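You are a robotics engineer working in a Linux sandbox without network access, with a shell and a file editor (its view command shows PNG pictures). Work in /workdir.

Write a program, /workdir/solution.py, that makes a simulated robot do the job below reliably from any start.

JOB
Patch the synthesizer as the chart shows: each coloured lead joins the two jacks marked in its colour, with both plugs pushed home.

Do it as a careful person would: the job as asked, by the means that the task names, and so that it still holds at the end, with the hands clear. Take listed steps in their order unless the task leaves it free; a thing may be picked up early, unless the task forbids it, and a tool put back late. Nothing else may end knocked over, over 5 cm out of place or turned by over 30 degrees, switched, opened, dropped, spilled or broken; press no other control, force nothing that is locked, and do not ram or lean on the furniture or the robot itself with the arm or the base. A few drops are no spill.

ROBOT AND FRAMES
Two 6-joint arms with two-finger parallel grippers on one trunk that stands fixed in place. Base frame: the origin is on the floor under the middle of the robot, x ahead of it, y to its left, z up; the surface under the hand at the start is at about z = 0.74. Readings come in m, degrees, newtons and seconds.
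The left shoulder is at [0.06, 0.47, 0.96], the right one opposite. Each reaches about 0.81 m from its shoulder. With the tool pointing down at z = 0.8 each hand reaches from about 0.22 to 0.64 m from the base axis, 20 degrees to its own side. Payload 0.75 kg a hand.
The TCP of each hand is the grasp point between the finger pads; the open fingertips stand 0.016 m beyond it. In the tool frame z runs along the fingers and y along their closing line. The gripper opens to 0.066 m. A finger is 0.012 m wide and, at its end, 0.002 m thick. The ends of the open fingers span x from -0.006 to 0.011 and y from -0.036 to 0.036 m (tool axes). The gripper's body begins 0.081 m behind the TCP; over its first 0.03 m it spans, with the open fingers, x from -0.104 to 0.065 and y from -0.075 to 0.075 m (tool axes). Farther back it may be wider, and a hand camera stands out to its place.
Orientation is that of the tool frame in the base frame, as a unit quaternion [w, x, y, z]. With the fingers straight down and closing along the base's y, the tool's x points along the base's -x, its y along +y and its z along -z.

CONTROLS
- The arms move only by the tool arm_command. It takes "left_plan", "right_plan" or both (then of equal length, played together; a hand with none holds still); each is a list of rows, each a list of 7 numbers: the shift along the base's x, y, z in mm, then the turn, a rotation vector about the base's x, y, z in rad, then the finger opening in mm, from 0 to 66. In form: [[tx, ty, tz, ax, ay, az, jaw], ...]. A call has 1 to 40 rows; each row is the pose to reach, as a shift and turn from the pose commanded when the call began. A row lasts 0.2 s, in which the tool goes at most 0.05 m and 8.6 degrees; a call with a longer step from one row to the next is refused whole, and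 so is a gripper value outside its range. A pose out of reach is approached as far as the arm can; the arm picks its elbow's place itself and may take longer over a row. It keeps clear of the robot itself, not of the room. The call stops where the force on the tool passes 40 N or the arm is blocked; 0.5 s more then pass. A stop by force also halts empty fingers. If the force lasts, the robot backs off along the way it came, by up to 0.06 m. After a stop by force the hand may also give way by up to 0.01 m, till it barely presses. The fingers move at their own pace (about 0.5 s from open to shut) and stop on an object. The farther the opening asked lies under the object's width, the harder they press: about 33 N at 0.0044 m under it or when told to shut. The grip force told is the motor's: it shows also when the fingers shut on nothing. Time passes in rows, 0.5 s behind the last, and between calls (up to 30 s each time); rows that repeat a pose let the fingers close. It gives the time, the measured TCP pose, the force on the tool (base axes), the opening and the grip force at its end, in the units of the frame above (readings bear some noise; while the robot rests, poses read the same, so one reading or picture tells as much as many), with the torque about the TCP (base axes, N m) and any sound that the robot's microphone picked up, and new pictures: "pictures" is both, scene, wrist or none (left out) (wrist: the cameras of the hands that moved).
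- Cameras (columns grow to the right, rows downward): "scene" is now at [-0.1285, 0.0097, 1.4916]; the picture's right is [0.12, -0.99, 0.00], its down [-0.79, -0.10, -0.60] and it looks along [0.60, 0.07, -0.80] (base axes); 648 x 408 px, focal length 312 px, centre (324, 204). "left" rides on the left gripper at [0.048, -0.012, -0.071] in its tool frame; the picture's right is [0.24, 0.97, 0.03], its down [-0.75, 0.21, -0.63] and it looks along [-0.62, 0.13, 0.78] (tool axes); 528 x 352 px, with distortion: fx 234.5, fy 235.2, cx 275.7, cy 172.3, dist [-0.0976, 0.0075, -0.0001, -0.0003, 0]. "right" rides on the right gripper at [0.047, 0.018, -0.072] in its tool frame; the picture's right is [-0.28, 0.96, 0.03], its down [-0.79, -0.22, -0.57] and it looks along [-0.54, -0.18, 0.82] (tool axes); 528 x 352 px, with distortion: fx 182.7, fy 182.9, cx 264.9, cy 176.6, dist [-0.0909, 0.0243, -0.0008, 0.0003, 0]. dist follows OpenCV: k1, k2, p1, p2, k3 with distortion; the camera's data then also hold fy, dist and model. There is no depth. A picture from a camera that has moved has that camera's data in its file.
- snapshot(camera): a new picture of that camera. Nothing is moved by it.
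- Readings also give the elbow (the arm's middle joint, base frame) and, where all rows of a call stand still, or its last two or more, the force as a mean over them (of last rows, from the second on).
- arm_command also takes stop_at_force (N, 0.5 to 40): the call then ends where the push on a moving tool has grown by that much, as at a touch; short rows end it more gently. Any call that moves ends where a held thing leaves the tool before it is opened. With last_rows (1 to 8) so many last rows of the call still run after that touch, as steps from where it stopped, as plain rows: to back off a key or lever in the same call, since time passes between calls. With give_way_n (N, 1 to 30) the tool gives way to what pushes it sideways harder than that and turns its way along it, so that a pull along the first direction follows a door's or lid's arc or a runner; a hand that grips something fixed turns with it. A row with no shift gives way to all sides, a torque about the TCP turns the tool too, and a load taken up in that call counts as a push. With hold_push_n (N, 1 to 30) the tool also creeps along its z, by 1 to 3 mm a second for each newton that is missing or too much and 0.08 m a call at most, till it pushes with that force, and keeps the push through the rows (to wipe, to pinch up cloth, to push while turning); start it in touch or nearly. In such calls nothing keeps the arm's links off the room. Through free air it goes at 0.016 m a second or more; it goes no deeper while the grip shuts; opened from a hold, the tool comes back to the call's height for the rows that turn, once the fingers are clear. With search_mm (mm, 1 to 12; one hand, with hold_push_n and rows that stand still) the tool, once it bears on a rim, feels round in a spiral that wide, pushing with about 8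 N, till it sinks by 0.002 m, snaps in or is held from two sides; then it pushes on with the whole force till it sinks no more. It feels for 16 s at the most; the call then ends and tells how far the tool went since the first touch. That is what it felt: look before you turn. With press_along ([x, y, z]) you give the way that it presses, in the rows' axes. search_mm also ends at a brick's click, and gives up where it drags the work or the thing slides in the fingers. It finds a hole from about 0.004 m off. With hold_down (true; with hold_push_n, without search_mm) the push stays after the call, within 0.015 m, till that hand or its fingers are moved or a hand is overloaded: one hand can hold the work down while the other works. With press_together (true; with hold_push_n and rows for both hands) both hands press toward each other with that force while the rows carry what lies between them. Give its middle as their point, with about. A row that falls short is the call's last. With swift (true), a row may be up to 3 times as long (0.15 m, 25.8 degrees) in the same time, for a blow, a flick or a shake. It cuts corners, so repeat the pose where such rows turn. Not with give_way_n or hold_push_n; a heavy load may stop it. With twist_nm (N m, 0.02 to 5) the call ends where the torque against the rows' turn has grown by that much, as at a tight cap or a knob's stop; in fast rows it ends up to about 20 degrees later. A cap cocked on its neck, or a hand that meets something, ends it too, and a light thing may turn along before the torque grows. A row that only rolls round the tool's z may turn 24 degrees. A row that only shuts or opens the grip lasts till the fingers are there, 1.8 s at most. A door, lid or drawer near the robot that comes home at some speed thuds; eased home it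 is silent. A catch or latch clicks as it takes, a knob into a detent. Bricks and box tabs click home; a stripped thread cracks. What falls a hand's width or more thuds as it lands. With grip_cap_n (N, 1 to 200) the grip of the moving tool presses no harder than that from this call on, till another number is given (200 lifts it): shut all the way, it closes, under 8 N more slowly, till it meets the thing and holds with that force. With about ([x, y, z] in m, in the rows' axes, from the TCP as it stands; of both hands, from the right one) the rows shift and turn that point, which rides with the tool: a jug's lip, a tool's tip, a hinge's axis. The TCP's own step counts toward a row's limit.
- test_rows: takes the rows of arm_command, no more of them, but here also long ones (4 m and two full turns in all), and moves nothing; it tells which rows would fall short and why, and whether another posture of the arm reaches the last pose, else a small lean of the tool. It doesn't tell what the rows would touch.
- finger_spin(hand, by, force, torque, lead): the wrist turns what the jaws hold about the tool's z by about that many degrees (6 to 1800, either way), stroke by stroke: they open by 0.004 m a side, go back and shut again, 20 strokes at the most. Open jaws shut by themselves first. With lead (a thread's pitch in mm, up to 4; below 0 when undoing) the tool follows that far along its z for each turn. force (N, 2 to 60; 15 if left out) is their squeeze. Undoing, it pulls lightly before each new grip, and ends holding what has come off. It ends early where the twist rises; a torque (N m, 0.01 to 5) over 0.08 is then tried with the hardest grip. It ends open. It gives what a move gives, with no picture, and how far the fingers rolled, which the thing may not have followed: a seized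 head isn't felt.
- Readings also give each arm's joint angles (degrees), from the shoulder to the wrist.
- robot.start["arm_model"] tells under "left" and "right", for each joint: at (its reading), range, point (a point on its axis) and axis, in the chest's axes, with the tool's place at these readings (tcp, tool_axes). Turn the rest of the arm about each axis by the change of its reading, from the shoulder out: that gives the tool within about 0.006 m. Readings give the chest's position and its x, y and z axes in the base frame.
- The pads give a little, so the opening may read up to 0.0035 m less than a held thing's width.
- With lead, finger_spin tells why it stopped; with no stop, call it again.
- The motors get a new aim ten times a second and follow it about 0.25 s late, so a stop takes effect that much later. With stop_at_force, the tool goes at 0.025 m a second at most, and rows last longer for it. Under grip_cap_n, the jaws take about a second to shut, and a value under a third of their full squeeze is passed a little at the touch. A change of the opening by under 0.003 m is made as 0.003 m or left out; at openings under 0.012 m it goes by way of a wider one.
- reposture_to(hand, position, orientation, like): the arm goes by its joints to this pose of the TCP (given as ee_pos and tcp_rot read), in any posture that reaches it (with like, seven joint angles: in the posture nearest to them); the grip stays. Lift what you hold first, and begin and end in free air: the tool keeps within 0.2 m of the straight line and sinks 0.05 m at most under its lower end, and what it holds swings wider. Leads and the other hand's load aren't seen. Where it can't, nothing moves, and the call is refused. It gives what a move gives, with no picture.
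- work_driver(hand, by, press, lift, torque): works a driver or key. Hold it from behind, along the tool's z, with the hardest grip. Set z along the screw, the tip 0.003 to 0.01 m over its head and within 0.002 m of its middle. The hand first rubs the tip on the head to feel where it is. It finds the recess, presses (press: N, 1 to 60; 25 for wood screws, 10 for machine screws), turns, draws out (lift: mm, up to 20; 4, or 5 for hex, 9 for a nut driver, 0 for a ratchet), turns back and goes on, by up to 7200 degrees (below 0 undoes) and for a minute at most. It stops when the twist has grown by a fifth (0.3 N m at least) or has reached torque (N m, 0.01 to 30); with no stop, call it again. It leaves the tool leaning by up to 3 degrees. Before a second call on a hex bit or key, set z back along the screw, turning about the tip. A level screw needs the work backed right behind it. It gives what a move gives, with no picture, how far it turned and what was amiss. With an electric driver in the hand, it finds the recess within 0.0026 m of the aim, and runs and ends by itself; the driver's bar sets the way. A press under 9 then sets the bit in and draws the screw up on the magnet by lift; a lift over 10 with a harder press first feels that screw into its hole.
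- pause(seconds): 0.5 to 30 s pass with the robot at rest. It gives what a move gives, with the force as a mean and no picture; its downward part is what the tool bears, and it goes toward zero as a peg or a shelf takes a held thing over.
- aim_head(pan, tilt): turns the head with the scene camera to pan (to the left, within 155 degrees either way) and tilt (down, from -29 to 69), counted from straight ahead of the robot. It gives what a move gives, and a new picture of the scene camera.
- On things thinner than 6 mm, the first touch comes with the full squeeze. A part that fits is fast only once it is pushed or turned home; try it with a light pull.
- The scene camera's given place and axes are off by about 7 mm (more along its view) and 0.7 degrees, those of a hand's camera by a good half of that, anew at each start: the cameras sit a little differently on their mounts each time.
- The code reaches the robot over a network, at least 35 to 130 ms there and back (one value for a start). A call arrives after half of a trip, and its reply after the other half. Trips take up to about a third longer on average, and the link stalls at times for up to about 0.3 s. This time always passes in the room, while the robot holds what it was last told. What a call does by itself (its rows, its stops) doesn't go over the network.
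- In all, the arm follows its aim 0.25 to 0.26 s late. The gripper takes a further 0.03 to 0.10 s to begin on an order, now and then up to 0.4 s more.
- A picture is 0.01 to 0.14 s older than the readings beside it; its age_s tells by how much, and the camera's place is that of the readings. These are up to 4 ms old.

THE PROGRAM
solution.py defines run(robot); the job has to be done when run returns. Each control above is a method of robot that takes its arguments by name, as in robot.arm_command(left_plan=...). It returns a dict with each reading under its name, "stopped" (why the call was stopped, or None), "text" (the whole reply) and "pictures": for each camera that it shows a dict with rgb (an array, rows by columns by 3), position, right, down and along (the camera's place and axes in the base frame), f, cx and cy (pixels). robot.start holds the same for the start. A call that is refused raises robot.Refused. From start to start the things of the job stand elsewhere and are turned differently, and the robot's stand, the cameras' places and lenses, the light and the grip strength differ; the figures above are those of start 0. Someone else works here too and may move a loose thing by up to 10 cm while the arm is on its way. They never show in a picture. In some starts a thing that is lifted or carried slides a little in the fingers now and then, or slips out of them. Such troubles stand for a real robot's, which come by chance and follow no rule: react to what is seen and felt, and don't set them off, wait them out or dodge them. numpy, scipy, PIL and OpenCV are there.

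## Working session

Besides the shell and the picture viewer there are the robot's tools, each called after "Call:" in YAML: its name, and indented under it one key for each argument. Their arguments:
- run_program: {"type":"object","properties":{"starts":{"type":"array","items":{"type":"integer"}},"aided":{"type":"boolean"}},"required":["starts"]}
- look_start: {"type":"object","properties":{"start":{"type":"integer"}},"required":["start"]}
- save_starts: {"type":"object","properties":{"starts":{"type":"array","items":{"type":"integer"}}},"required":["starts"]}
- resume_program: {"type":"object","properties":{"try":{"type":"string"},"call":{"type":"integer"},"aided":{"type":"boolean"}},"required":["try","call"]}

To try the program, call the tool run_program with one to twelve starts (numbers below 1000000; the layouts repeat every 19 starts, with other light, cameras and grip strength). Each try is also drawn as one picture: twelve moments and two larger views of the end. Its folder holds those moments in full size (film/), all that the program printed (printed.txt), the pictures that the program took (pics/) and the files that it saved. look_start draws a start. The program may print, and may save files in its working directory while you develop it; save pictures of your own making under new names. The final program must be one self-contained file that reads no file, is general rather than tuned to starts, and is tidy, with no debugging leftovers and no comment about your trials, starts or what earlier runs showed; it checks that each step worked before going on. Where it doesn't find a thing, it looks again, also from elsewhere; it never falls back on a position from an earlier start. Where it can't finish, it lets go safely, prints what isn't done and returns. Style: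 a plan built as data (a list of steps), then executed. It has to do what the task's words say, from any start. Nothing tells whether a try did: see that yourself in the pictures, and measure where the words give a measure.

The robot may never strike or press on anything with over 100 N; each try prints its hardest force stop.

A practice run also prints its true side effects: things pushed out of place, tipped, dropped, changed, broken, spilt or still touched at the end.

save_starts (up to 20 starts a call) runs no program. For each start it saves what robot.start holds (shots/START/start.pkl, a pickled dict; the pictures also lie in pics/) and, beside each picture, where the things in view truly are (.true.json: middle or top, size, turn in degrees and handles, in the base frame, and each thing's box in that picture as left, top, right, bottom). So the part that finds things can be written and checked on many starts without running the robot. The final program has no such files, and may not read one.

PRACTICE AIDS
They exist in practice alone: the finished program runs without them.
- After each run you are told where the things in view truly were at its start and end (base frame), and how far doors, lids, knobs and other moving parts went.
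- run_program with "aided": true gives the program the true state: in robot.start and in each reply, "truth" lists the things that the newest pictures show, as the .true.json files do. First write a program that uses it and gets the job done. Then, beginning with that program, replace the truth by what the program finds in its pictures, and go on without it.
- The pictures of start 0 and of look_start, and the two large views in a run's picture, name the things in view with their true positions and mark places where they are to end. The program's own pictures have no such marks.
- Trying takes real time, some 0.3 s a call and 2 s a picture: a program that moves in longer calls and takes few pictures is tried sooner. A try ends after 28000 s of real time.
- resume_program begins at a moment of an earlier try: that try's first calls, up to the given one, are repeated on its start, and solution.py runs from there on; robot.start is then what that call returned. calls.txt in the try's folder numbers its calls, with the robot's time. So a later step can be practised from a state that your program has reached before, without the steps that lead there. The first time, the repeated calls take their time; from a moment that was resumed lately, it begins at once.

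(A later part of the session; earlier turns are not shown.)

```bash
cd /workdir && cat src/arm.py src/room.py
```

```text
# ---------------------------------------------------------------------------------------------- the arms

STIFFNESS = np.array([45.0, 215.0, 220.0, 55.0, 88.0, 15.0])     # N m per rad that a joint lags its aim
STICTION = np.radians([0.31, 0.53, 0.39, 0.09, 0.07, 0.27])       # lag at which a joint begins to move
SAG = np.array([0.0, 0.64, 0.62, 0.73, 0.78, 0.0])               # share of the arm's weight that makes it sag
WIDE = 66.0


class Arm:
    """One arm: where it truly is, what it holds, and the aims that bring its soft, sticky joints to a place."""

    def __init__(self, hand, start):
        self.hand, self.side = hand, 1 if hand == "left" else -1
        self.kin = Kinematics(start["arm_model"][hand], pose(np.array(start["chest axes"]).T, start["chest position"]))
        self.offset, self.way, self.lag_error = np.zeros(6), np.zeros(6), np.zeros((2, 6))
        self.jaw, self.tint = WIDE, Tint()
        self.hold, self.held = None, None    # the kind of hold on a plug, and that plug's pose in the tool's frame
        self.picture = start["pictures"][hand]
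        self.update(start)
        self.told_mount = self.mount = inverse(self.kin.forward(self.reading)) @ View(self.picture).told
        self.guess_aim()

    def update(self, reply):
        joints = self.kin.read(reply[self.hand + "_joint angles"])
        tool = self.kin.forward(joints)
        axes, pivots = self.kin.axes(joints)
        slope = np.cross(axes, tool[:3, 3] - pivots).T
        self.reading = joints + np.linalg.pinv(slope, 0.05) @ (reply[self.hand + "_ee_pos"] - tool[:3, 3])
        self.opening = reply[self.hand + "_opening"]

    def guess_aim(self):
        self.aim, self.aim_known = self.kin.forward(self.reading), False

    @property
    def q(self):
        return self.reading + self.offset

    @property
    def tool(self):
        return self.kin.forward(self.q)

    @property
    def view(self):
        return View(self.picture, self.tool @ self.mount)

    def lag(self, q, way):
        """How far the aim has to lie beyond q for joints that arrive there going this way (-1, 0, 1)."""
        learnt = (self.lag_error[0] * (1 - way) + self.lag_error[1] * (1 + way)) / 2
        return -SAG * self.kin.weight(q) / STIFFNESS + way * STICTION + learnt

    def straight(self, *tools):
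        """Joint angles along straight lines through tool poses."""
        path = [self.q]
        for tool in tools:
            first = self.kin.forward(path[-1])
            change = np.r_[rotvec(tool[:3, :3] @ first[:3, :3].T), tool[:3, 3] - first[:3, 3]]
            count = 1 + int(max(length(change[:3]) / 0.1, length(change[3:]) / 0.015))
            path.extend(self.kin.solve(nudged(first, np.outer(np.arange(1, count + 1) / count, change))))
        if self.kin.leeway(np.array(path[1:])).min() < -0.1 or np.abs(np.diff(path, axis=0)).max() > 1.0:
            raise Trouble("the %s arm cannot go straight there" % self.hand)
        return path[1:]

    def aims(self, path, loads):
        """The poses to command for joint angles and added joint torques."""
        aims, last = [], self.q
        for q, load in zip(path, loads):
            moving = np.abs(q - last) > 0.0012
            self.way = np.where(moving, np.sign(q - last), self.way if aims else 0.0)
            last = np.where(moving, q, last)
            aims.append(self.kin.forward(q - self.offset + self.lag(q, self.way) + load / STIFFNESS))
        return aims

    def row(self, aim):
        return np.r_[(aim[:3, 3] - self.aim[:3, 3]) * 1000, rotvec(aim[:3, :3] @ self.aim[:3, :3].T), self.jaw].tolist()

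    def learn_lag(self, goal):
        """After a free move, take up what the joints that moved fell short by."""
        short = goal - self.q
        for joint in np.nonzero((self.way != 0) & (np.abs(short) < 0.025))[0]:
            self.lag_error[int(self.way[joint] > 0), joint] += 0.08 * short[joint]
        self.lag_error = np.clip(self.lag_error, -0.015, 0.015)


class Rig:
    """Both arms and the head, with what is known of the room."""

    def __init__(self, robot):
        self.robot, self.reply = robot, robot.start
        self.arms = [Arm(hand, robot.start) for hand in ("left", "right")]
        self.head_picture, self.head_error, self.head_tint = robot.start["pictures"]["scene"], pose(), Tint()
        self.room, self.snapped = None, False

    def call(self, control, **arguments):
        try:
            self.reply = getattr(self.robot, control)(**arguments)
        except self.robot.Refused as refusal:
            raise Trouble("%s was refused: %s" % (control, refusal))
        for arm in self.arms:
            arm.update(self.reply)
        self.snapped |= "snap" in str(self.reply.get("heard"))
        return self.reply

    def other(self, arm):
        return self.arms[arm is self.arms[0]]

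    @property
    def scene(self):
        view = View(self.head_picture)
        return view.at(view.told @ self.head_error)

    def look_round(self):
        self.head_picture = self.robot.snapshot(camera="scene")["pictures"]["scene"]
        return self.scene

    def look(self, arm):
        arm.picture = self.robot.snapshot(camera=arm.hand)["pictures"][arm.hand]
        return arm.view

    def shot(self, arm, colour, part=WHOLE):
        return Shot(self.look(arm), arm.tint, colour, self.room.size, part)

    def fix_aim(self, arm):
        """In free air: give the arm an aim in absolute terms, so that it is known exactly."""
        if not arm.aim_known:
            aim = arm.kin.forward(arm.reading + arm.lag(arm.q, np.zeros(6)))
            self.call("reposture_to", hand=arm.hand, position=aim[:3, 3].tolist(),
                      orientation=np.roll(Rotation.from_matrix(aim[:3, :3]).as_quat(), 1).tolist(),
                      like=list(self.reply[arm.hand + "_joint angles"]))
            arm.aim, arm.aim_known = aim, True

    def command(self, aims):
        """Send one aim a row to each of the given arms."""
        plans = {arm.hand + "_plan": [arm.row(aim) for aim in aims[arm]] for arm in aims}
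        steps = np.diff(list(plans.values()), axis=1, prepend=0)
        reply = self.call("arm_command", swift=bool(np.any((length(steps[..., :3]) > 48) | (length(steps[..., 3:6]) > 0.145))), **plans)
        for arm in aims:
            arm.aim = aims[arm][-1]
            if reply["stopped"]:
                arm.guess_aim()
        if reply["stopped"]:
            raise Trouble("a move was stopped: %s" % reply["stopped"])

    def play(self, paths, loads=0.0):
        """Take arms through one set of joint angles a row."""
        count = max(len(path) for path in paths.values())
        for first in range(0, count, 40):
            part = slice(first, first + 40)
            self.command({arm: arm.aims(path[part], np.broadcast_to(loads, (count, 6))[part]) for arm, path in paths.items()})

    def move(self, paths, speed=0.2, free=True):
        """Take arms along equally many joint waypoints, easing in and out; `speed` is the top speed in m/s."""
        corners = np.array([np.vstack([arm.q, path]) for arm, path in paths.items()]).swapaxes(0, 1)
        dense = np.vstack([corners[:1]] + [np.linspace(a, b, 2 + int(np.abs(b - a).max() / 0.1))[1:]
                                           for a, b in zip(corners, corners[1:])]).swapaxes(0, 1)
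        steps = np.diff([arm.kin.forward(joints) for arm, joints in zip(paths, dense)], axis=1)
        spin = min(0.55, 0.15 + 4 * speed)
        clock = np.r_[0, np.cumsum(1e-6 + np.max([length(steps[..., :3, 3]) / speed,
                                                  length(length(steps[..., :3, :3])) / np.sqrt(2) / spin,
                                                  np.abs(np.diff(dense, axis=1)).max(axis=2) / (1.3 * spin)], axis=(0, 1)))]
        count = int(np.ceil(clock[-1] / 0.2)) + 2
        pace = np.minimum(1, np.minimum(np.arange(1, count + 1) / 2, np.arange(count, 0, -1) / 3 - 0.2))
        times = np.cumsum(pace) / pace.sum() * clock[-1]
        self.play({arm: np.column_stack([np.interp(times, clock, joint) for joint in joints.T])
                   for arm, joints in zip(paths, dense)})
        for arm, path in paths.items():
            if free and arm.aim_known:
                arm.learn_lag(path[-1])

    def go(self, arm, *tools, speed=0.06, free=True):
        self.move({arm: arm.straight(*tools)}, speed, free)

    def grip(self, arm, jaw):
        arm.jaw = float(jaw)
        self.command({arm: [arm.aim]})


# ---------------------------------------------------------------------------------------------- keeping clear

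def finger_balls():
    """Balls that fill a shut finger: x, y, z, radius."""
    balls = []
    for back in (0.001, 0.005, 0.011, 0.019, 0.03, 0.044, 0.06):
        radius = 0.001 + 0.125 * back
        for x in np.linspace(-0.002 - 0.535 * back + radius, 0.008 + 0.293 * back - radius, 3):
            balls.append((x, 0.25 * back, 0.016 - back, radius))
    return np.array(balls)


FINGER = finger_balls()
ROUGH_FINGER = np.array([(3, 2, 8, 8), (0, 7, -12, 16), (-4, 14, -45, 28)]) / 1000
HAND = np.array([(49, 0, -72, 22), (30, 0, -95, 20), (-45, 0, -108, 24), (-82, 0, -107, 29), (0, 0, -135, 35),
                 (0, 0, -170, 32)] + [(0, y, -100, 27) for y in (-54, -18, 18, 54)]) / 1000
PLUG_BALLS = np.array([(0, 0, -19, 6.6), (0, 0, -6, 6.6), (0, 0, 11, 3), (0, 0, 25, 3)]) / 1000
PLATFORM_EDGE, PLATFORM_TOP, WALLS = 0.20, 0.835, 0.66
CABLE_BEND, ARCH_HEIGHT = 0.022, 0.065


def arm_balls(arm, q, jaw, rough):
    """Centres, radii and wished clearances of balls that fill an arm from the elbow on; if rough, with its plug."""
    elbow, wrist, tool = arm.kin.chain(q)
    finger, hand = (ROUGH_FINGER if rough else FINGER) + [0, jaw / 2000, 0, 0], HAND.copy()
    hand[:2, 1] = arm.mount[1, 3]
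    local = np.vstack([finger, finger * [1, -1, 1, 1], hand])
    if rough and arm.hold:
        local = np.vstack([local, np.column_stack([apply(arm.held, PLUG_BALLS[:, :3]), PLUG_BALLS[:, 3]])])
    forearm = wrist[:, None] + np.linspace(0, 0.8, 5)[:, None] * (elbow - wrist)[:, None]
    wished = np.clip(0.0025 - 0.11 * local[:, 2], 0.001, 0.015)
    return np.hstack([apply(tool, local[:, :3]), forearm]), np.r_[local[:, 3], [0.038] * 5], np.r_[wished, [0.015] * 5]


def hanging(plug, size):
    """Points along a lead that hangs from a plug; the last two are the other plug's front face and tip."""
    tail = -plug[..., :3, 2]
    along = np.r_[0.02, 0.045, 0.07, 0.1, 0.14, 0.18, 0.22, 0.26, CABLE_LENGTH + np.cumsum([0, TAIL_LENGTH, PIN_LENGTH])]
    first = np.arccos(np.clip(-tail[..., 2:], -1, 1))
    angle = 4 * np.arctan(np.tan(first / 4) * np.exp(-along * size / CABLE_BEND))
    out = 2 * CABLE_BEND * (np.sin(first / 2) - np.sin(angle / 2))
    drop = along * size - 2 * CABLE_BEND * (np.cos(angle / 2) - np.cos(first / 2))
    return (apply(plug, -UP * TAIL_LENGTH * size)[..., None, :]
            + out[..., None] * unit(tail * LEVEL)[..., None, :] - drop[..., None] * UP)


def slack(plug, mate, size):
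    """How much cable is to spare between the two plugs of a lead."""
    chord = apply(mate, -UP * TAIL_LENGTH * size) - apply(plug, -UP * TAIL_LENGTH * size)
    bends = sum(1 - np.sqrt(0.501 - 0.5 * dot(unit(chord), axis)) for axis in (plug[..., :3, 2], -mate[..., :3, 2]))
    return CABLE_LENGTH * size - length(chord) - 2 * CABLE_BEND * bends


def least_share(points, radii, wished, others, other_radii, other_wished):
    """The least clearance between two sets of balls, as a share of the wished one."""
    squares = dot(points, points)[..., None] + dot(others, others)[:, None] - 2 * points @ others.swapaxes(1, 2)
    return ((np.sqrt(np.abs(squares)) - np.add.outer(radii, other_radii)) / np.add.outer(wished, other_wished)).min(axis=(1, 2))


def nearness(share):
    """The cost of a clearance that is this share of the wished one."""
    return 4 * np.clip(1 - share, 0, 1) ** 2 + 25 * np.log1p(np.maximum(0.3 - share, 0))


class Room:
    """The synthesizer with the plugs in it, the chart and the table."""

    def __init__(self, panel, size):
        self.panel, self.size = panel, size
        self.chart, self.chart_size = None, 1.0
        self.seated = {}    # jack: colour
        self.anchor = None  # the jack that already holds the lead at hand

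    @property
    def table(self):
        return self.panel[2, 3] - CASE_HEIGHT * self.size

    @property
    def jacks(self):
        return apply(self.panel, JACKS * self.size)

    def home(self, jack, forward=0.0):
        """The pose of a plug that is pushed home."""
        return pose(leaning(forward, 0), self.jacks[jack])

    def from_plugs(self, points):
        """Level distance from points to the nearest seated plug."""
        if not self.seated:
            return np.ones(points.shape[:-1])
        places, points = self.jacks[list(self.seated), :2], points[..., :2]
        return np.sqrt(np.abs(dot(points, points) + (dot(places, places) - 2 * points @ places.T).min(axis=-1)))

    def gap(self, points):
        """Distance from points to the nearest hard thing but the table."""
        local = apply(inverse(self.panel), points) / self.size
        case = box_gap(local, [CASE_FRONT, -CASE_SIDE, -1], [CASE_BACK, CASE_SIDE, 0])
        knobs = box_gap(local, KNOBS[-1] - [0.01, 0.01, 1], KNOBS[0] + [0.01, 0.01, 0.02])
        plugs = box_gap(np.stack([self.from_plugs(points) / self.size, local[..., 2]], -1), -1, [BODY_RADIUS, 0.03])
        chart = box_gap(apply(inverse(self.chart), points) / self.chart_size, [0, -CHART_SIDE, -0.1], [CHART_HEIGHT, CHART_SIDE, 0])
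        platform = box_gap(points[..., ::2], -1, [PLATFORM_EDGE, PLATFORM_TOP])
        return np.min([self.size * np.min([case, knobs, plugs], axis=0), chart, platform, WALLS - np.abs(points[..., 1])], axis=0)

    def arch_gap(self, points):
        """Distance from points to the space that the cables of the seated plugs may fill."""
        return np.maximum(self.from_plugs(points) - 0.04, points[..., 2] - self.panel[2, 3] - ARCH_HEIGHT * self.size)

    def shows_table(self, eye, points, panel_too):
        """Which points on the table are not hidden from an eye by the chart (or the synthesizer)."""
        def crossing(plane, size):
            start, ends = apply(inverse(plane), eye), apply(inverse(plane), points)
            return (start + (ends - start) * start[2] / (start[2] - ends[..., 2:]))[..., :2] / size

        clear = box_gap(crossing(self.chart, self.chart_size), [0, -CHART_SIDE], [CHART_HEIGHT, CHART_SIDE]) > 0.003
        case = box_gap(crossing(self.panel, self.size), [CASE_FRONT - 0.03, -CASE_SIDE], [CASE_BACK, CASE_SIDE]) < 0
        return clear & ~(case & panel_too)


def arm_crowding(room, arm, q, jaw, wary=0.0):
    """How near rows of joint angles bring an arm to its limits and to things; `wary` (m) wishes more room."""
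    points, radii, wished = arm_balls(arm, q, jaw, wary)
    gaps = np.minimum(room.gap(points), points[..., 2] - room.table) - radii
    bulk = slice(0 if wary else 2 * len(FINGER), None)
    return (arm.kin.strain(q) + nearness((gaps / (wished + wary)).min(axis=1))
            + excess((radii[bulk] - room.arch_gap(points[:, bulk])).max(axis=1), -wary / 2, 0.025))


def crowding(rig, postures, jaws=None, wary=0.0, fixed=None):
    """The same for postures {arm: joint angles}, with the lead and with the other arm, which stays (or is at `fixed`)."""
    room, cost, shapes, plugs = rig.room, 0.0, {}, {}
    for arm in rig.arms:
        q = np.atleast_2d(postures.get(arm, arm.q if fixed is None else fixed))
        jaw = (jaws or {}).get(arm, max(arm.jaw, arm.opening * 1000))
        points, radii, wished = arm_balls(arm, q, jaw, wary)
        shapes[arm] = points, radii, wished + 0.001 + wary / 2
        if arm.hold:
            plugs[arm] = arm.kin.forward(q) @ arm.held
        if arm in postures:
            cost = cost + arm_crowding(room, arm, q, jaw, wary)
    if np.min(length(shapes[rig.arms[0]][0][:, 0] - shapes[rig.arms[1]][0][:, 0])) < 0.45:
        cost = cost + nearness(least_share(*shapes[rig.arms[0]], *shapes[rig.arms[1]]))
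    ends = list(plugs.values()) + ([] if room.anchor is None else [room.home(room.anchor)])
    if len(ends) > 1:
        return cost + excess(-slack(ends[0], ends[1], room.size), -0.025, 0.02)
    for arm, plug in plugs.items():
        lead = hanging(plug, room.size)
        lead[..., 2] = np.maximum(lead[..., 2], room.table)
        gaps, cable = np.minimum(room.gap(lead), room.arch_gap(lead)).min(axis=1), lead[:, :None if wary else -3]
        cost = cost + (arm in postures) * np.log1p(excess(-gaps, -0.02 - wary / 2, 0.012))
        cost = cost + 0.3 * nearness(least_share(cable, [CABLE_RADIUS], [0.008], *shapes[rig.other(arm)]))
    return cost


def travel(rig, goals, speed=0.2):
    """Take arms to joint angles {arm: angles} together, on a curve that keeps clear of things."""
    arms, share = list(goals), np.linspace(0, 1, 19)[1:, None]
    bows = np.hstack([3 * share * (1 - share) ** 2, 3 * share ** 2 * (1 - share)])

    def curves(values):
        bulges = values.reshape(-1, len(arms), 2, 6)
        return {arm: arm.q + share * (goals[arm] - arm.q) + bows @ bulges[:, i] for i, arm in enumerate(arms)}

    def along(values, wary=0.02):
        return crowding(rig, {arm: q.reshape(-1, 6) for arm, q in curves(values).items()}, wary=wary).reshape(len(values), -1)

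    values = np.zeros(12 * len(arms))
    costs = along(values[None])[0]
    if np.any(costs > 1 + np.maximum(costs[0] * (1 - 4 * share[:, 0] ** 2), costs[-1] * (1 - 4 * (1 - share[:, 0]) ** 2))):
        values = minimise(lambda v: along(v).mean(axis=1) + 0.25 * dot(v, v), values, [0.3] * len(values), 150, 7)[0]
        if along(values[None], 0.0).max() > 20 + crowding(rig, {arm: arm.q for arm in arms})[0]:
            raise Trouble("there is no clear way for the %s arm" % arms[0].hand)
    rig.move({arm: q[0] for arm, q in curves(values[None]).items()}, speed)


def parked(arm):
    return arm.kin.solve(pose(leaning(-0.2 * arm.side, 0.35), [0.37, 0.42 * arm.side, 1.12]))
```

```bash
cd /workdir && cat src/pick.py src/hand.py
```

```text
# ---------------------------------------------------------------------------------------------- picking a plug up

# Ways to hold a plug: where along it, how far beyond the TCP, the opening before (mm) and the width held.
Hold = namedtuple("Hold", "station depth jaw width")
BY_PIN = Hold(0.020, 0.009, 38.0, 2 * PIN_RADIUS)      # to hand it over
BY_BODY = Hold(-0.013, 0.009, 28.0, 2 * BODY_RADIUS)   # crosswise, as it is lifted from the table
READY = Hold(-0.016, 0.009, 28.0, 2 * BODY_RADIUS)     # along the fingers, to plug it in
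Pick = namedtuple("Pick", "cost arm hold plug flat tool")
SCAN_SPOTS = [(x, y * side) for x, y in ((0.04, 0.28), (-0.12, 0.28), (0.2, 0.3), (0.0, 0.09), (-0.13, 0.09), (0.16, 0.1))
              for side in (1, -1)]


def grasp(plug, hold, slant, short=0.0):
    """The tool pose for a hold from the plug's x side, fingers `slant` off its axis, stopping `short` of it."""
    axes = about(Y, -slant)
    return plug @ pose(axes, vector(short, 0, hold.station) - axes @ [0.002, 0, hold.depth])


def centred(held, hold):
    """A plug's pose in the tool's frame once the fingers have drawn it into their middle plane."""
    axes = about(Y, np.arctan2(held[0, 2], held[2, 2]))
    return pose(axes, apply(held, UP * hold.station) * [1, 0, 1] - axes[:, 2] * hold.station)


def grips(arm, hold, size):
    return -0.0032 < arm.opening - hold.width * size < 0.0015


def close_on(rig, arm, hold, plug, away):
    """Shut the fingers on a plug; if they miss it, draw back along `away`."""
    rig.grip(arm, 0)
    if not grips(arm, hold, rig.room.size):
        rig.grip(arm, 1000 * hold.width + 10)
        rig.go(arm, shifted(arm.tool, away * 0.05))
        raise Trouble("the %s hand missed the plug" % arm.hand)
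    arm.hold, arm.held = hold, centred(inverse(arm.tool) @ plug, hold)


def let_go(rig, arm, jaw):
    arm.hold = None
    rig.grip(arm, jaw)


def overlook(rig):
    """Take the arms aside and see from the head where the synthesizer and the chart are now."""
    room = rig.room
    travel(rig, {arm: parked(arm) for arm in rig.arms})
    view = rig.look_round()
    panel, _, score = find_panel(view, room.panel[2, 3], [room.size])
    if score > 0.35 and length(apply(panel, JACKS) - apply(room.panel, JACKS)).max() > 0.01:
        room.panel = panel
    seen = sight_panel(view, room.panel, room.size, (0.01, 0.01))
    if seen and len(seen[1]) >= 6:
        was, now = room.jacks[seen[1]], view.on_plane(seen[2], room.panel[:3, 3])
        arms, others = was - was.mean(axis=0), now - now.mean(axis=0)
        spin = about(Z, np.cross(arms, others)[:, 2].sum() / dot(arms, others).sum())
        room.panel = pose(spin, now.mean(axis=0) - spin @ was.mean(axis=0)) @ room.panel
    chart, size, score = find_chart(view, rig.head_tint, room.table)
    if score > 0.45:
        room.chart, room.chart_size = chart, size


def thick_spots(room, shot, centre, reach, least, off_panel):
    """Places as high as a lying plug where a shot shows the lead's colour as thick as a plug, the plainest first."""
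    step = 0.002
    points = centre * LEVEL + sheet(np.arange(-reach[0], reach[0], step), np.arange(-reach[1], reach[1], step),
                                    room.table + BODY_RADIUS * room.size)
    top = sample(shot.like, shot.view.project(points)) * (shot.view.depth(points) > 0)
    top = cv2.morphologyEx(top, cv2.MORPH_TOPHAT, np.ones((18, 18)))
    strength = cv2.GaussianBlur(top, (0, 0), 0.004 / step) - cv2.GaussianBlur(top, (0, 0), 0.013 / step)
    strength *= room.shows_table(shot.view.eye, points, off_panel)
    if room.anchor is not None:
        strength *= length(np.cross(unit(points - shot.view.eye), apply(room.home(room.anchor), BODY_MIDDLE) - shot.view.eye)) > 0.014
    peaks = (strength >= cv2.dilate(strength, np.ones((7, 7)))) & (strength > least)
    return points[peaks][np.argsort(-strength[peaks])]


def loose_plugs(room, shots, centre):
    """The plugs that the shots show near a place, as [(pose, lies flat on the table, score)], best first."""
    dice, found = np.random.default_rng(0), []

    def fitted(middles, axes, spread):
        points = middles + axes * BODY_LENGTH * 0.55
        best = np.argmax(np.mean([shot.scores(points, axes) for shot in shots], axis=0))
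        plug, scores = find_plug(shots, pose(frame(axes[best], UP), points[best]), spread)
        return plug, float(np.mean(scores))

    for shot in shots:
        for spot in thick_spots(room, shot, centre, (0.13, 0.13), 0.33, shot.colour == "white" and room.gap(centre) > 0.012)[:6]:
            sight = unit(shot.view.eye - spot)
            if any(length(np.cross(apply(plug, BODY_MIDDLE) - spot, sight)) < 0.006 for plug, _, score in found if score > 0.6):
                continue
            plug, score = fitted(spot + dice.normal(size=(500, 3)) * LEVEL * 0.004, heading(dice.uniform(0, 7, 500)), LYING)
            found.append((plug, True, score))
            if score < 0.7:
                middles = spot + sight / sight[2] * dice.uniform(0, 0.13, (4000, 1))
                plug, other = fitted(middles, unit(dice.normal(size=(4000, 3))), [0.2, 0.2, 0.004, 0.004, 0.004])
                if other > score + 0.1:
                    found[-1] = plug, False, other
    found.sort(key=lambda entry: -entry[2])
    return [entry for i, entry in enumerate(found) if entry[2] > 0.45 and all(
        length(apply(entry[0], BODY_MIDDLE) - apply(better[0], BODY_MIDDLE)) > 0.011 for better in found[:i])]


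def view_spot(rig, arm, spot, colour, aside):
    """A close shot of a place, from `aside` (rad) of the line to the arm's shoulder."""
    outward = bearing(spot - arm.kin.shoulder)
    eye = spot + 0.19 * unit(UP - 0.42 * heading(outward + aside))

    def tools(v):
        axes = turn(v[..., :3] * LEVEL) @ leaning(v[..., 2], 0)
        return pose(axes, spot - axes[..., 2] * v[..., 3:])

    def cost(v):
        return (crowding(rig, {arm: arm.kin.solve(tools(v))}, wary=0.02) + (v[:, 2] - outward) ** 2
                + (length(apply(tools(v), arm.mount[:3, 3]) - eye) / 0.025) ** 2)

    arm.jaw = WIDE
    travel(rig, {arm: arm.kin.solve(tools(feasible(cost, [0, 0, outward, 0.115], [0.25, 0.25, 0.4, 0.015], 200)))})
    return rig.shot(arm, colour)


def feasible(cost, centres, spread, count=600, rounds=8):
    values, least = minimise(cost, centres, spread, count, rounds)
    if least > 60:
        raise Trouble("no posture of the arms was found")
    return values


def plan_pick(rig, arm, hold, plug, flat, shots):
    """The best way for an arm to take a loose plug."""
    width, jaw, usual = hold.width * rig.room.size, 1000 * hold.width + 10, [1.4, 0, 0, 0, 0.0015]
    clutter = [(shot.view, shot.tint.likeness(shot.image, None)) for shot in shots]
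    beside = np.outer([-1, 1], width / 2 + np.array([0.0025, 0.005, 0.008])).ravel()
    tread = sheet(np.linspace(-0.004, 0.01, 5), beside, hold.depth + 0.002).reshape(-1, 3)

    def tools(v):
        slant, roll, twist, along, short = v.T
        pivot = UP * hold.station
        return grasp(plug @ pose(about(Z, roll) @ about(X, twist), pivot + vector(0, 0, along)) @ pose(position=-pivot), hold, slant, short)

    def cost(v):
        tool, above = tools(v), tools(v + [0, 0, 0, 0, 0.045])
        litter = np.min([sample(image, view.project(apply(tool, tread)), 1) for view, image in clutter], axis=0)
        return (crowding(rig, {arm: arm.kin.solve(tool)}, {arm: jaw}) + 0.5 * crowding(rig, {arm: arm.kin.solve(above)}, {arm: hold.jaw})
                + 15 * litter.mean(axis=1) + np.sum(((v - usual) / [0.45, 0.15, 0.3, 0.003, 0.0015]) ** 2, axis=1))

    values, least = minimise(cost, usual, [0.4, 0.15, 0.3, 0.002, 0.001], 300)
    return Pick(least, arm, hold, plug, flat, tools(values))


def search_lead(rig, colour, worker):
    """Look for a loose plug of a lead, first where the head sees its colour, and choose how to take it."""
    room, best, seen = rig.room, None, []
    shot = Shot(rig.scene, rig.head_tint, colour, room.size)
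    spots = list(thick_spots(room, shot, vector(0.53, 0, 0), (0.34, 0.6), 0.22, colour == "white")[:4])
    for number, spot in enumerate(spots + [apply(room.panel, vector(x, y, 0.007 - CASE_HEIGHT)) for x, y in SCAN_SPOTS]):
        if best and best.cost < (8 if number < len(spots) else 40):
            break
        on_top = rig.scene.on_plane(rig.scene.project(spot), room.panel[:3, 3]) if number < len(spots) else spot + UP * CASE_HEIGHT
        spot = on_top if room.gap(on_top) < 0.008 else spot
        if any(length(spot - other) < 0.05 for other in seen):
            continue
        seen.append(spot)
        looker = min(rig.arms, key=lambda arm: length(spot - arm.kin.shoulder))
        if length(rig.other(looker).tool[:3, 3] - spot) < 0.35:
            travel(rig, {rig.other(looker): parked(rig.other(looker))})
        shots = [view_spot(rig, looker, spot, colour, aside) for aside in (-0.8, 0.8)]
        for plug, flat, score in loose_plugs(room, shots, spot)[:2]:
            for arm in rig.arms:
                if length(plug[:3, 3] - arm.kin.shoulder) < 0.78:
                    pick = plan_pick(rig, arm, BY_BODY if arm is worker else BY_PIN, plug, flat, shots)
                    pick = pick._replace(cost=pick.cost + excess(-score, -0.8, 0.08) + 2 * (arm is worker))
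                    best = pick if best is None or pick.cost < best.cost else best
    if best is None or best.cost > 80:
        raise Trouble("no %s plug was found that can be picked up" % colour)
    return best


def pick_up(rig, colour, worker):
    """Lift a loose plug of a lead: the working hand takes its body, the other hand its pin."""
    overlook(rig)
    _, arm, hold, plug, flat, tool = search_lead(rig, colour, worker)
    if length(rig.other(arm).tool[:3, 3] - plug[:3, 3]) < 0.35:
        travel(rig, {rig.other(arm): parked(rig.other(arm))})
    relative, away = inverse(plug) @ tool, unit(np.cross(tool[:3, 1], plug[:3, 2]))
    arm.jaw = hold.jaw + 6
    travel(rig, {arm: arm.kin.solve(shifted(tool, away * 0.045))})
    for short in (0.03, 0.014):
        rig.go(arm, shifted(plug @ relative, away * short))
        plug, scores = find_plug([rig.shot(arm, colour)], plug, [0.02, 0.05, 0.0007, 0.002, 0.002])
        if scores[0] < 0.4:
            raise Trouble("the %s plug is no longer where it was seen" % colour)
    arm.jaw = 1000 * hold.width + 10
    rig.go(arm, shifted(plug @ relative, away * 0.012))
    rig.go(arm, plug @ relative, speed=0.03, free=False)
    close_on(rig, arm, hold, plug, away)
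    rig.go(arm, shifted(arm.tool, away * 0.045))


# ---------------------------------------------------------------------------------------------- from hand to hand

PIN_SLANT = 1.25
PIVOT = -0.008 * UP    # the point about which a plug turns between the fingertips
BLOOM = 1.02           # so much larger a plug looks between the dark fingers


def upright(values):
    """Plug poses from place, lean about x and y, and the heading of the hand that holds it."""
    return pose(turn(values[..., 3:6] * LEVEL) @ leaning(values[..., 5], 0), values[..., :3])


def rolled(plug, angle):
    return plug @ pose(about(Z, -angle))


def dangling(arm, place, aside):
    """A plug that hangs straight down, for an arm that comes from `aside` (rad) of the line from its shoulder."""
    return pose(leaning(bearing(place - arm.kin.shoulder) + aside, 0), place)


def holding(arm, plug):
    """Joint angles that bring the held plug to a pose."""
    return arm.kin.solve(plug @ inverse(arm.held))


def droop(room, plug):
    """How plainly the cable leaves a plug away from the hand on its x side, from -1 to 1."""
    pull = -UP if room.anchor is None else unit(unit((room.jacks[room.anchor] - plug[..., :3, 3]) * LEVEL) * 0.5 - UP)
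    return -dot(pull, plug[..., :3, 0])


def over_edge(room, points):
    """The cost of holding a lead so near the table's front edge that it might fall beyond it."""
    return excess(-apply(inverse(room.panel), points)[..., 0], 0.04, 0.04) + excess(-points[..., 0], -0.38, 0.04)


def see_plug(rig, arm, colour, shots, guess, spread, slack, part=WHOLE):
    """Add a new shot to the earlier ones, and fit the plug to them all."""
    shots.insert(0, rig.shot(arm, colour, part))
    plug, scores = find_plug(shots, guess, spread, slack)
    if scores[0] < 0.35:
        raise Trouble("the %s hand does not see the %s plug" % (arm.hand, colour))
    return plug


def take(rig, arm, hold, slant, plug):
    rig.go(arm, grasp(plug, hold, slant, 0.015), grasp(plug, hold, slant), speed=0.04)
    close_on(rig, arm, hold, plug, plug[:3, 0])


def plan_meeting(rig, giver, hold, slant):
    """Where a hand takes a plug over: the plug's pose as the giver holds it, as the taker will, and the slant."""
    room, taker = rig.room, rig.other(giver)
    freedom = 0.02 if hold is READY else 0.25

    def cost(v):
        given = upright(v)
        taken = rolled(given, v[:, 6] - v[:, 5])
        postures = {giver: holding(giver, given), taker: taker.kin.solve(grasp(taken, hold, v[:, 7]))}
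        before = {giver: postures[giver], taker: taker.kin.solve(grasp(taken, hold, v[:, 7], 0.06))}
        total = (crowding(rig, postures, {giver: 1000 * giver.hold.width + 10, taker: hold.jaw}) + taker.kin.strain(before[taker])
                 + giver.kin.strain(holding(giver, given @ pose(position=[0.04, 0, 0]))) + ((v[:, 7] - slant) / freedom) ** 2
                 + excess(-droop(room, given), -0.1, 0.1) + excess(-droop(room, taken), -0.15, 0.1) * (hold is READY)
                 + excess(np.cos(v[:, 6] - v[:, 5]), -0.3, 0.15) + excess(-np.cos(v[:, 6] - v[:, 5]), 0.8, 0.2) * (hold is READY)
                 + dot(v[:, 3:5], v[:, 3:5]) * (hold is READY))
        if room.anchor is not None:
            return total + excess(slack(given, room.home(room.anchor), room.size), 0.06, 0.03)
        end = hanging(given, room.size)[:, -2]
        if hold is READY:
            total += giver.kin.strain(giver.kin.solve(grasp(dangling(giver, end, 0.5), BY_PIN, PIN_SLANT, -0.02)))
        return total + over_edge(room, end) + ((end[:, 2] - room.panel[2, 3] - 0.12) / 0.02) ** 2

    place = meeting_place(room, taker.side)
    leans = [(0, 0.2)] if hold is READY else [(0, 0.3), (0, 1.2), (0.8 * giver.side, 0.5)]
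    values = feasible(cost, [[*place, *lean, -giver.side * a, giver.side * (2.1 - a), slant] for lean in leans for a in (0.6, 1.4)],
                      [0.05, 0.06, 0.03, 0.2, 0.2, 0.4, 0.4, freedom], 800, 14)
    return upright(values), rolled(upright(values), values[6] - values[5]), values[7]


def see_held(rig, arm, colour):
    """Measure where the plug sits in the hand, and tell how far it has slid."""
    shot = Shot(rig.look(arm).at(arm.mount), arm.tint, colour, rig.room.size * BLOOM, BODY_ONLY)
    held, scores = find_plug([shot], centred(arm.held, arm.hold), [0.002, 0.015, 0.002, 0.001, 0.002])
    if scores[0] < 0.25:
        return np.inf
    sight, change = unit(held[:3, 3] - shot.view.eye), apply(held, PIVOT) - apply(arm.held, PIVOT)
    arm.held = shifted(held, -0.4 * sight * dot(sight, change))
    return abs(np.cross(sight, change)[1])


def see_slant(rig, arm, colour, doubt):
    """A hand's own camera cannot tell how its plug slants, but the other hand's can."""
    guess = arm.tool @ arm.held
    plug, scores = find_plug([rig.shot(rig.other(arm), colour, FRONT_ONLY)], guess, [doubt, 0.003, 0.003, 0.003, 0.003])
    if scores[0] > 0.45:
        arm.held = arm.held @ pose(about(Y, np.arcsin(dot(plug[:3, 2], guess[:3, 0]))), PIVOT) @ pose(position=-PIVOT)
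    if see_held(rig, arm, colour) > 0.01 or not 0.1 < arm.held[0, 2] < 0.68:
        arm.hold = BY_BODY


def meeting_place(room, side):
    return [0.4, 0.1 * side, 1.2] if room.anchor is None else room.jacks[room.anchor] + [-0.13, 0, 0.14]


def show_plug(rig, arm, colour):
    """Hold a plug that may have turned in the fingers before the other hand's camera."""
    helper = rig.other(arm)
    beside = pose(position=[-0.01, -0.04 * np.sign(helper.mount[1, 3]) * bool(helper.hold), 0])

    def postures(v):
        tool = grasp(rolled(upright(v), v[..., 6] - v[..., 5]), BY_PIN, v[..., 7], 0.055) @ beside
        return {arm: holding(arm, upright(v)), helper: helper.kin.solve(tool)}

    def cost(v):
        return (crowding(rig, postures(v), wary=0.01) + (np.cos(v[:, 6] - v[:, 5]) / 0.3 + 1) ** 2
                + ((v[:, 7] - PIN_SLANT) / 0.3) ** 2 + 5 * dot(v[:, 3:5], v[:, 3:5]))

    helper.jaw = 0.0 if helper.hold else WIDE
    travel(rig, postures(feasible(cost, [*meeting_place(rig.room, 0), 0, 0, -arm.side, arm.side, PIN_SLANT],
                                  [0.05, 0.06, 0.03, 0.2, 0.2, 0.4, 0.4, 0.2], 600, 12)), 0.15)
    see_slant(rig, arm, colour, 0.25)


def hand_over(rig, giver, colour, hold, slant):
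    """Pass the plug that one hand holds to the other hand."""
    taker = rig.other(giver)
    given, taken, slant = plan_meeting(rig, giver, hold, slant)
    taker.jaw, shots, offering = hold.jaw + 16, [], holding(giver, given)
    travel(rig, {giver: offering, taker: side_view(rig, taker, taken, hold, slant, 0.06, offering)}, 0.15)
    rig.call("pause", seconds=0.5)
    plug = see_plug(rig, taker, colour, shots, taken, [0.2, 0.2, 0.007, 0.007, 0.007], 0.001, WHOLE if hold is READY else ENDS_ONLY)
    taker.jaw = hold.jaw
    rig.go(taker, grasp(plug, hold, slant, 0.05), grasp(plug, hold, slant, 0.025))
    take(rig, taker, hold, slant, see_plug(rig, taker, colour, shots, plug, [0.1, 0.1, 0.004, 0.004, 0.004], 0.001))
    let_go(rig, giver, 1000 * giver.hold.width + 10)
    rig.go(giver, shifted(giver.tool, given[:3, 0] * 0.025))
    giver.jaw = WIDE if hold is READY else giver.jaw
    rig.go(giver, shifted(giver.tool, given[:3, 0] * 0.015))
    if hold is READY:
        see_slant(rig, taker, colour, 0.08)


def plan_catch(rig, arm, plug):
    """How an arm best takes a dangling plug by its pin: the plug's pose rolled to suit, and the slant."""
    def cost(v):
        near, far = (arm.kin.solve(grasp(rolled(plug, v[:, 0]), BY_PIN, v[:, 1], short)) for short in (0, 0.05))
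        return (crowding(rig, {arm: near}, {arm: BY_PIN.jaw}) + arm.kin.strain(far) + ((v[:, 1] - PIN_SLANT) / 0.2) ** 2
                + length(far - arm.q))

    roll, slant = feasible(cost, [0, PIN_SLANT], [0.6, 0.15], 200, 5)
    return rolled(plug, roll), slant


def side_view(rig, arm, plug, hold, slant, short, fixed=None):
    """Joint angles from which an arm sees a plug from another side than it will take it from."""
    rolls = np.array([-0.6, -0.45, -0.3, 0.3, 0.45, 0.6])
    postures = arm.kin.solve(grasp(rolled(plug, rolls), hold, slant, short))
    return postures[np.argmin(crowding(rig, {arm: postures}, wary=0.01, fixed=fixed) - 4 * np.abs(rolls))]


def watch_swing(rig, arm, colour, plug):
    """A dangling plug's pose amid its swing, and how far it swings toward the hand and away."""
    seen, phases = [], []
    for _ in range(4):
        phases.append(rig.call("pause", seconds=0.65)["time"] * np.sqrt(9.81 / CABLE_LENGTH / rig.room.size))
        seen.append(see_plug(rig, arm, colour, [], plug, [0.04, 0.06, 0.008, 0.008, 0.002], 0.001))
    terms = np.vstack([vector(1, np.cos(phases), np.sin(phases)), 0.1 * np.eye(3)[1:]])
    waves = np.linalg.lstsq(terms, np.vstack([apply(inverse(plug), np.array(seen)[:, :3, 3]), np.zeros((2, 3))]))[0]
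    return pose(frame(np.mean(seen, axis=0)[:3, 2], plug[:3, 0]), apply(plug, waves[0])), length(waves[1:, 0])


def catch_other_end(rig, worker, colour):
    """While the working hand holds one plug up, the other hand takes the dangling one by its pin."""
    helper, shots = rig.other(worker), []
    place = hanging(worker.tool @ worker.held, rig.room.size)[-2]
    plug, slant = plan_catch(rig, helper, dangling(helper, place, 0))
    helper.jaw = WIDE
    travel(rig, {helper: side_view(rig, helper, shifted(plug, UP * 0.07), BY_PIN, 0.9, 0.08)})
    plug = see_plug(rig, helper, colour, shots, plug, [0.15, 0.15, 0.025, 0.025, 0.015], 0.004)
    for short in (0.05, 0.025):
        plug, slant = plan_catch(rig, helper, plug)
        travel(rig, {helper: helper.kin.solve(grasp(plug, BY_PIN, slant, short))}, 0.1)
        plug = see_plug(rig, helper, colour, shots, plug, [0.15, 0.15, 0.008, 0.008, 0.006], 0.004)
    for _ in range(6):
        plug, swing = watch_swing(rig, helper, colour, plug)
        if swing < 0.004:
            break
    helper.jaw = BY_PIN.jaw
    take(rig, helper, BY_PIN, slant, plug)
```

```bash
cd /workdir && cat src/seat.py src/plan.py; cat sm.py ins.py seg.sh; ls runs | tail -8; ls runs/028_start8 | head -20
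```

```text
# ---------------------------------------------------------------------------------------------- plugging in

DIPS = np.array([(0, 0, 0), (0, 0, 0), (2, 0, 0), (-2, 0, 0), (0, 1.8, 0), (0, -1.8, 0)]) / 1000    # ahead and left of the aim


def plan_seating(rig, arm, jack, side, held=None):
    """The heading and slant with which an arm best plugs into a jack, so that the cable falls toward `side`."""
    room = rig.room

    def cost(v):
        home = room.home(jack, v[:, 0])
        tool = grasp(home, READY, v[:, 1]) if held is None else home @ inverse(held)
        return (arm_crowding(room, arm, arm.kin.solve(tool), 22) + arm.kin.strain(arm.kin.solve(shifted(tool, UP * 0.1)))
                + ((v[:, 0] - side) / 0.8) ** 2 + ((v[:, 1] - 0.4) / 0.15) ** 2)

    return minimise(cost, [bearing(room.jacks[jack] - arm.kin.shoulder), 0.4], [0.7, 0.12], 200, 5)


class Seating:
    """One plug's way into one jack."""

    def __init__(self, rig, arm, colour, jack, side):
        self.rig, self.arm, self.colour, self.pin = rig, arm, colour, PIN_LENGTH * rig.room.size
        self.forward = plan_seating(rig, arm, jack, side, arm.held)[0][0]
        self.home = rig.room.home(jack, self.forward)
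        self.fix = pose()                    # turns the arm's own idea of a pose into the true one
        self.aim, self.steer = None, None    # joint aims with the tip at the jack's mouth, and their change as it shifts
        self.entry = None                    # the tool's pose as the tip came to the panel

    def over(self, height, aside=0.0):
        """The tool pose with the plug's tip this high over the jack."""
        return inverse(self.fix) @ shifted(self.home, UP * (self.pin + height) + aside) @ inverse(self.arm.held)

    @property
    def tip(self):
        return apply(self.fix @ self.arm.tool @ self.arm.held, UP * self.pin) - self.home[:3, 3]

    def see_jacks(self):
        view = self.rig.look(self.arm)
        seen = sight_panel(view.at(self.fix @ view.place), self.rig.room.panel, self.rig.room.size, (0.005, 0.003))
        if seen:
            self.fix = seen[0].place @ inverse(view.place)
        return bool(seen)

    def take_aim(self):
        """Come down over the jack, and work out how to steer the tip from there with the sticky waist at rest."""
        rig, arm, seen = self.rig, self.arm, False
        rig.go(arm, self.over(0.04))
        if see_held(rig, arm, self.colour) > 0.0008:
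            return False
        for height in (0.022, 0.008):
            rig.go(arm, self.over(height))
            seen |= self.see_jacks()
        if not seen:
            raise Trouble("the %s camera does not see the jacks" % arm.hand)
        axes, pivots = arm.kin.axes(arm.q)
        slope = np.hstack([np.cross(axes, apply(arm.tool @ arm.held, UP * self.pin) - pivots), 0.02 * axes])
        self.steer = np.pad(np.linalg.pinv(slope[1:])[:3], ((0, 0), (1, 0)))
        self.aim = np.r_[arm.reading[0], arm.kin.solve(arm.aim)[1:]] - self.tip @ self.steer
        return True

    def stroke(self, aside, height):
        """Rise and come straight down to a height; tell what the tip missed that place by."""
        heights = np.r_[0.008, 0.02, np.linspace(0.02, height, 4 + (height < 0))]
        self.rig.command({self.arm: self.arm.kin.forward(self.aim + (aside + np.outer(heights, UP)) @ self.steer)})
        self.entry = shifted(self.arm.tool, -UP * self.tip[2])
        return self.tip - aside - UP * height

    def find_hole(self):
        """Dip the tip into the jack, after rehearsing the stroke in the air. Dragged, it would turn the plug in the fingers."""
        arm = self.arm
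        for attempt, aside in enumerate(DIPS @ about(Z, -self.forward)):
            for rehearsal in range(5):
                miss = self.stroke(aside, 0.006)
                self.aim -= miss @ self.steer * (0.5 if attempt + rehearsal else 0.9)
                if length(miss * [1, 1, 0.4]) < 0.0007:
                    break
            self.stroke(aside, -0.002)
            for force in (6.0, 9.0, 12.0):
                self.press([force] * 2)
                if self.tip[2] < -0.006:
                    return True
            sight = apply(arm.tool @ arm.held, UP * self.pin) - arm.view.eye
            error = sight / sight[2] * np.clip(self.tip[2] + 0.0005, -0.002, 0.003) * 0.8 / (1 + attempt) ** 2
            arm.held, self.aim = shifted(arm.held, -error @ arm.tool[:3, :3]), self.aim + error @ self.steer
        return False

    def press(self, newtons, rocking=0.0):
        """Push down with these forces, one a row, while rocking the plug about the jack."""
        place = apply(inverse(self.fix), self.home[:3, 3])
        leans = rocking * heading(np.arange(len(newtons)) * 0.8) * np.hanning(len(newtons))[:, None] ** 0.3
        tool = shifted(self.entry, UP * (self.tip[2] - 0.002 * (newtons[-1] > 0 > self.tip[2] + 0.003)))
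        path = self.arm.kin.solve(pose(turn(leans), place) @ shifted(tool, -place))
        self.rig.play({self.arm: path}, np.outer(newtons, self.arm.kin.torques(path[0], place, -UP)))

    def push_home(self):
        """Push harder as long as the plug does not go on, until it is heard to snap in."""
        self.rig.snapped, force, stalls = False, 14.0, 0
        for _ in range(16):
            before = self.tip[2]
            self.press([force] * (10 if stalls else 2), 0.015 * min(stalls, 2))
            if self.rig.snapped or stalls > 3 or length(self.tip[:2]) > 0.007:
                break
            if before - self.tip[2] < 0.002:
                spare = 32 - max(force + 2, length(np.array(self.rig.reply[self.arm.hand + "_force"])))
                stalls += spare < 5 and before - self.tip[2] < 0.0007
                force += min(4, spare)
        self.press(np.linspace(force, 0, 5)[1:])
        return self.rig.snapped


def lay_loop(rig, arm, jack, side):
    """Lift the cable and tip it toward `side`, so that it comes down there and not on the free jacks."""
    room, helper = rig.room, rig.other(arm)
    place = (room.jacks[jack] + room.jacks[room.anchor]) / 2 + 0.04 * heading(side) + UP * 0.19 * room.size
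    lean = 0.6 * heading(side + np.pi / 2)[:2]

    def cost(v):
        return (crowding(rig, {arm: holding(arm, upright(v))}, wary=0.02, fixed=parked(helper)) + (length(v[:, 3:5] - lean) / 0.25) ** 2
                + (v[:, 5] - side) ** 2 + (length(apply(upright(v), -UP * TAIL_LENGTH) - place) / 0.03) ** 2)

    values = feasible(cost, [*place, *lean / 2, side / 2], [0.04, 0.04, 0.03, 0.25, 0.25, 0.5], 400)
    travel(rig, {arm: holding(arm, upright(values)), helper: parked(helper)}, 0.15)


def plug_in(rig, arm, colour, jack, side):
    """Put the held plug into a jack and push it until it snaps home."""
    room, helper, seating = rig.room, rig.other(arm), Seating(rig, arm, colour, jack, side)
    if room.anchor is not None:
        lay_loop(rig, arm, jack, side)
    lay = 0.03 * heading(side) * (room.anchor is not None)
    highs = arm.kin.solve(np.array([seating.over(0.09, lay), seating.over(0.09), seating.over(0.07)]))
    high = highs[np.argmin(arm.kin.strain(highs) + [0, 2, 4])]
    travel(rig, {arm: high, helper: plan_waiting(rig, helper, seating.home, high) if helper.hold else parked(helper)}, 0.15)
    if not (seating.take_aim() and seating.find_hole()):
        rig.go(arm, seating.over(0.06))
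        show_plug(rig, arm, colour)
        raise Trouble("the %s plug does not find its jack" % colour)
    if not seating.push_home():
        print("NOT SNAPPED", colour, jack)
    room.seated[jack] = colour
    room.anchor = jack if room.anchor is None else None
    let_go(rig, arm, 23)
    rig.go(arm, shifted(arm.tool, UP * 0.02), shifted(arm.tool, UP * 0.075 - heading(seating.forward) * 0.025))


def plan_waiting(rig, helper, home, high):
    """Joint angles in which the other hand keeps the lead's second plug while the first goes home."""
    room, worker = rig.room, rig.other(helper)
    low = holding(worker, home)

    def cost(v):
        q = holding(helper, upright(v))
        return (crowding(rig, {helper: q}, wary=0.03, fixed=low) + 0.5 * crowding(rig, {helper: q}, wary=0.03, fixed=high)
                + excess(-droop(room, upright(v)), -0.2, 0.15) + (length(v[:, :3] - place) / 0.08) ** 2)

    place = home[:3, 3] + [-0.08, 0.12 * helper.side, 0.14]
    return holding(helper, upright(feasible(cost, [[*place, 0.3 * helper.side, 0.3, -helper.side * a] for a in (0.6, 1.3)],
                                            [0.05, 0.05, 0.03, 0.3, 0.3, 0.4], 400, 10)))


# ---------------------------------------------------------------------------------------------- the plan

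Step = namedtuple("Step", "colour jacks side")    # join these jacks with this lead, its loop lying toward `side`


def loop_points(jacks):
    """Where on the panel the cable between two jacks comes down, and its heading: across them, toward the knobs."""
    first, second = JACKS[list(jacks)]
    along = unit(second - first) * np.sign(second[1] - first[1] + 1e-6)
    across = np.cross(along, UP)
    angles = np.linspace(0.2, np.pi - 0.2, 30)[:, None]
    return (first + second) / 2 + along * np.cos(angles) * length(second - first) / 2 + across * np.sin(angles) * 0.11, bearing(across)


def make_plan(pairs):
    """The steps, in the order in which the cables lie least across jacks that are still to be used."""
    def cover(earlier, later):
        gaps = length(loop_points(pairs[earlier])[0][:, None] - JACKS[list(pairs[later])]).min(axis=0)
        return np.sum(np.exp(-gaps / 0.02))

    covers = {(a, b): cover(a, b) for a in pairs for b in pairs}
    orders = {frozenset(): (0.0, [])}
    for _ in pairs:
        longer = {}
        for done, (cost, order) in orders.items():
            for colour in pairs.keys() - done:
                option = cost + sum(covers[earlier, colour] for earlier in order), order + [colour]
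                longer[done | {colour}] = min(option, longer.get(done | {colour}, option))
        orders = longer
    return [Step(colour, pairs[colour], float(loop_points(pairs[colour])[1])) for colour in orders[frozenset(pairs)][1]]


def assign(rig, step):
    """The arm that does a step's plugging, and the order of its jacks that twists the cable least."""
    room, side = rig.room, bearing(rig.room.panel[:3, 0]) + step.side

    def cost(arm):
        plans = [plan_seating(rig, arm, jack, side) for jack in step.jacks]
        twist = sum(values[0] - side for values, _ in plans) + np.pi * arm.side
        return sum(least for _, least in plans) + 0.15 * twist ** 2

    worker = min(rig.arms, key=cost)
    return worker, sorted(step.jacks, key=lambda jack: dot(room.jacks[jack], heading(side - worker.side * np.pi / 2))), side


def advance(rig, step):
    """Do the next thing that a step needs, going by what the hands hold."""
    worker, jacks, side = assign(rig, step)
    helper, jacks = rig.other(worker), [jack for jack in jacks if jack not in rig.room.seated]
    if worker.hold is READY and len(jacks) == 2 and not helper.hold:
        catch_other_end(rig, worker, step.colour)
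    elif worker.hold is READY:
        plug_in(rig, worker, step.colour, jacks[0], side)
    elif worker.hold and helper.hold:
        let_go(rig, worker, WIDE)
    elif helper.hold:
        hand_over(rig, helper, step.colour, READY, plan_seating(rig, worker, jacks[0], side)[0][1])
    elif worker.hold:
        hand_over(rig, worker, step.colour, BY_PIN, PIN_SLANT)
    else:
        pick_up(rig, step.colour, worker)


def recover(rig):
    """After a trouble: note what the hands still hold, and take them back into free air."""
    for arm in rig.arms:
        if arm.hold and not grips(arm, arm.hold, rig.room.size):
            let_go(rig, arm, 25)
        if arm.tool[2, 3] < rig.room.panel[2, 3] + 0.1:
            rig.go(arm, shifted(arm.tool, UP * 0.03 - arm.tool[:3, 2] * 0.03))
        rig.fix_aim(arm)


def carry_out(rig, step):
    troubles = 0
    while troubles < 5 and not all(jack in rig.room.seated for jack in step.jacks):
        try:
            advance(rig, step)
        except Trouble as trouble:
            print("TROUBLE", trouble)
            troubles += 1
            recover(rig)
    return troubles < 5
import sys,glob,re
# sm.py RUN [start]: one line a lead
for d in sorted(glob.glob('/workdir/runs/%03d_start%s'%(int(sys.argv[1]),sys.argv[2] if len(sys.argv)>2 else '*')),key=lambda p:int(p.split('start')[1])):
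    out=[];col=None
    for l in open(d+'/out.txt'):
        m=re.match(r'\[(\d+) t=\d+\] (PICK_UP|HAND_OVER|CATCH_OTHER_END|PLUG_IN|SHOW_PLUG|PUT_DOWN) (.*)',l)
        if m:
            w=m[3].split();c=[x for x in w if x not in('left','right') and not x.isdigit()];c=c[0] if c else col;h=[x for x in w if x in('left','right')]
            if c!=col:out.append('\n  '+c+':');col=c
            out.append({'PICK_UP':'P','HAND_OVER':'H','CATCH_OTHER_END':'C','PLUG_IN':'I','SHOW_PLUG':'S','PUT_DOWN':'D'}[m[2]]+(h[0][0] if m[2]=='PLUG_IN' else '')+m[1])
        elif '@ deep' in l: out[-1]+='.'
        elif l.startswith(('TROUBLE','NOT ','GAVE','SEATED','Not ')): out.append('<'+l.strip().replace('TROUBLE ','').replace('the ','')[:60]+'>')
        elif 'thud' in l: out.append('THUD')
        elif re.match(r'\w*(Error|Exception)',l): out.append(l.strip())
    print(d.split('_')[-1],' '.join(out))
import sys,glob,re
# ins.py RUN: per insertion
for d in sorted(glob.glob('/workdir/runs/%03d_start%s'%(int(sys.argv[1]),sys.argv[2] if len(sys.argv)>2 else '*')),key=lambda p:int(p.split('start')[1])):
    cur=None
    for l in open(d+'/out.txt'):
        w=l.split()
        if 'PLUG_IN' in l:
            if cur:print(cur)
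            cur='%s:%s %s%s%s'%(d.split('start')[1],w[0][1:],w[3][0],w[4][:3],w[5]);dry=0
        elif 'held seen' in l: cur+=' z%s p%s s%s'%(w[7],w[9],w[13])
        elif '@ dry' in l: dry+=1
        elif '@ dip' in l: cur+=' |%d %s,%s'%(dry,w[4],w[5]);dry=0
        elif '@ deep' in l: cur+=',%.0f'%float(w[6]) if float(w[6])<-4.8 else ',%s'%w[6]
        elif '@ press 0.0' in l: i=w.index('lean');cur+=' =>%s %s'%('' if 'SNAP' in l else 'NOSNAP',','.join(w[i-3:i]))
    print(cur)
#!/bin/bash
# seg.sh run_start from to [grep -v pattern]
r=$(printf %03d ${1%_*})_start${1#*_}
/workdir/o.sh $r | awk -v a=$2 -v b=$3 '/^\[/{n=substr($1,2)+0} n>=a&&n<=b' | grep -v "${4:-mv \|fit \|opt }" | sed 's/ t=[0-9]*\]//;s/^\[//' | cut -c1-${W:-150}
026_start0
027_start0
028_start0
028_start2
028_start3
028_start5
028_start6
028_start8
calls.txt
film
film.png
log.pkl
out.txt
pics
printed.txt
solution.py
state_100.bin
state_116.bin
state_135.bin
state_146.bin
state_172.bin
state_187.bin
state_197.bin
state_208.bin
state_224.bin
state_250.bin
state_261.bin
state_291.bin
```

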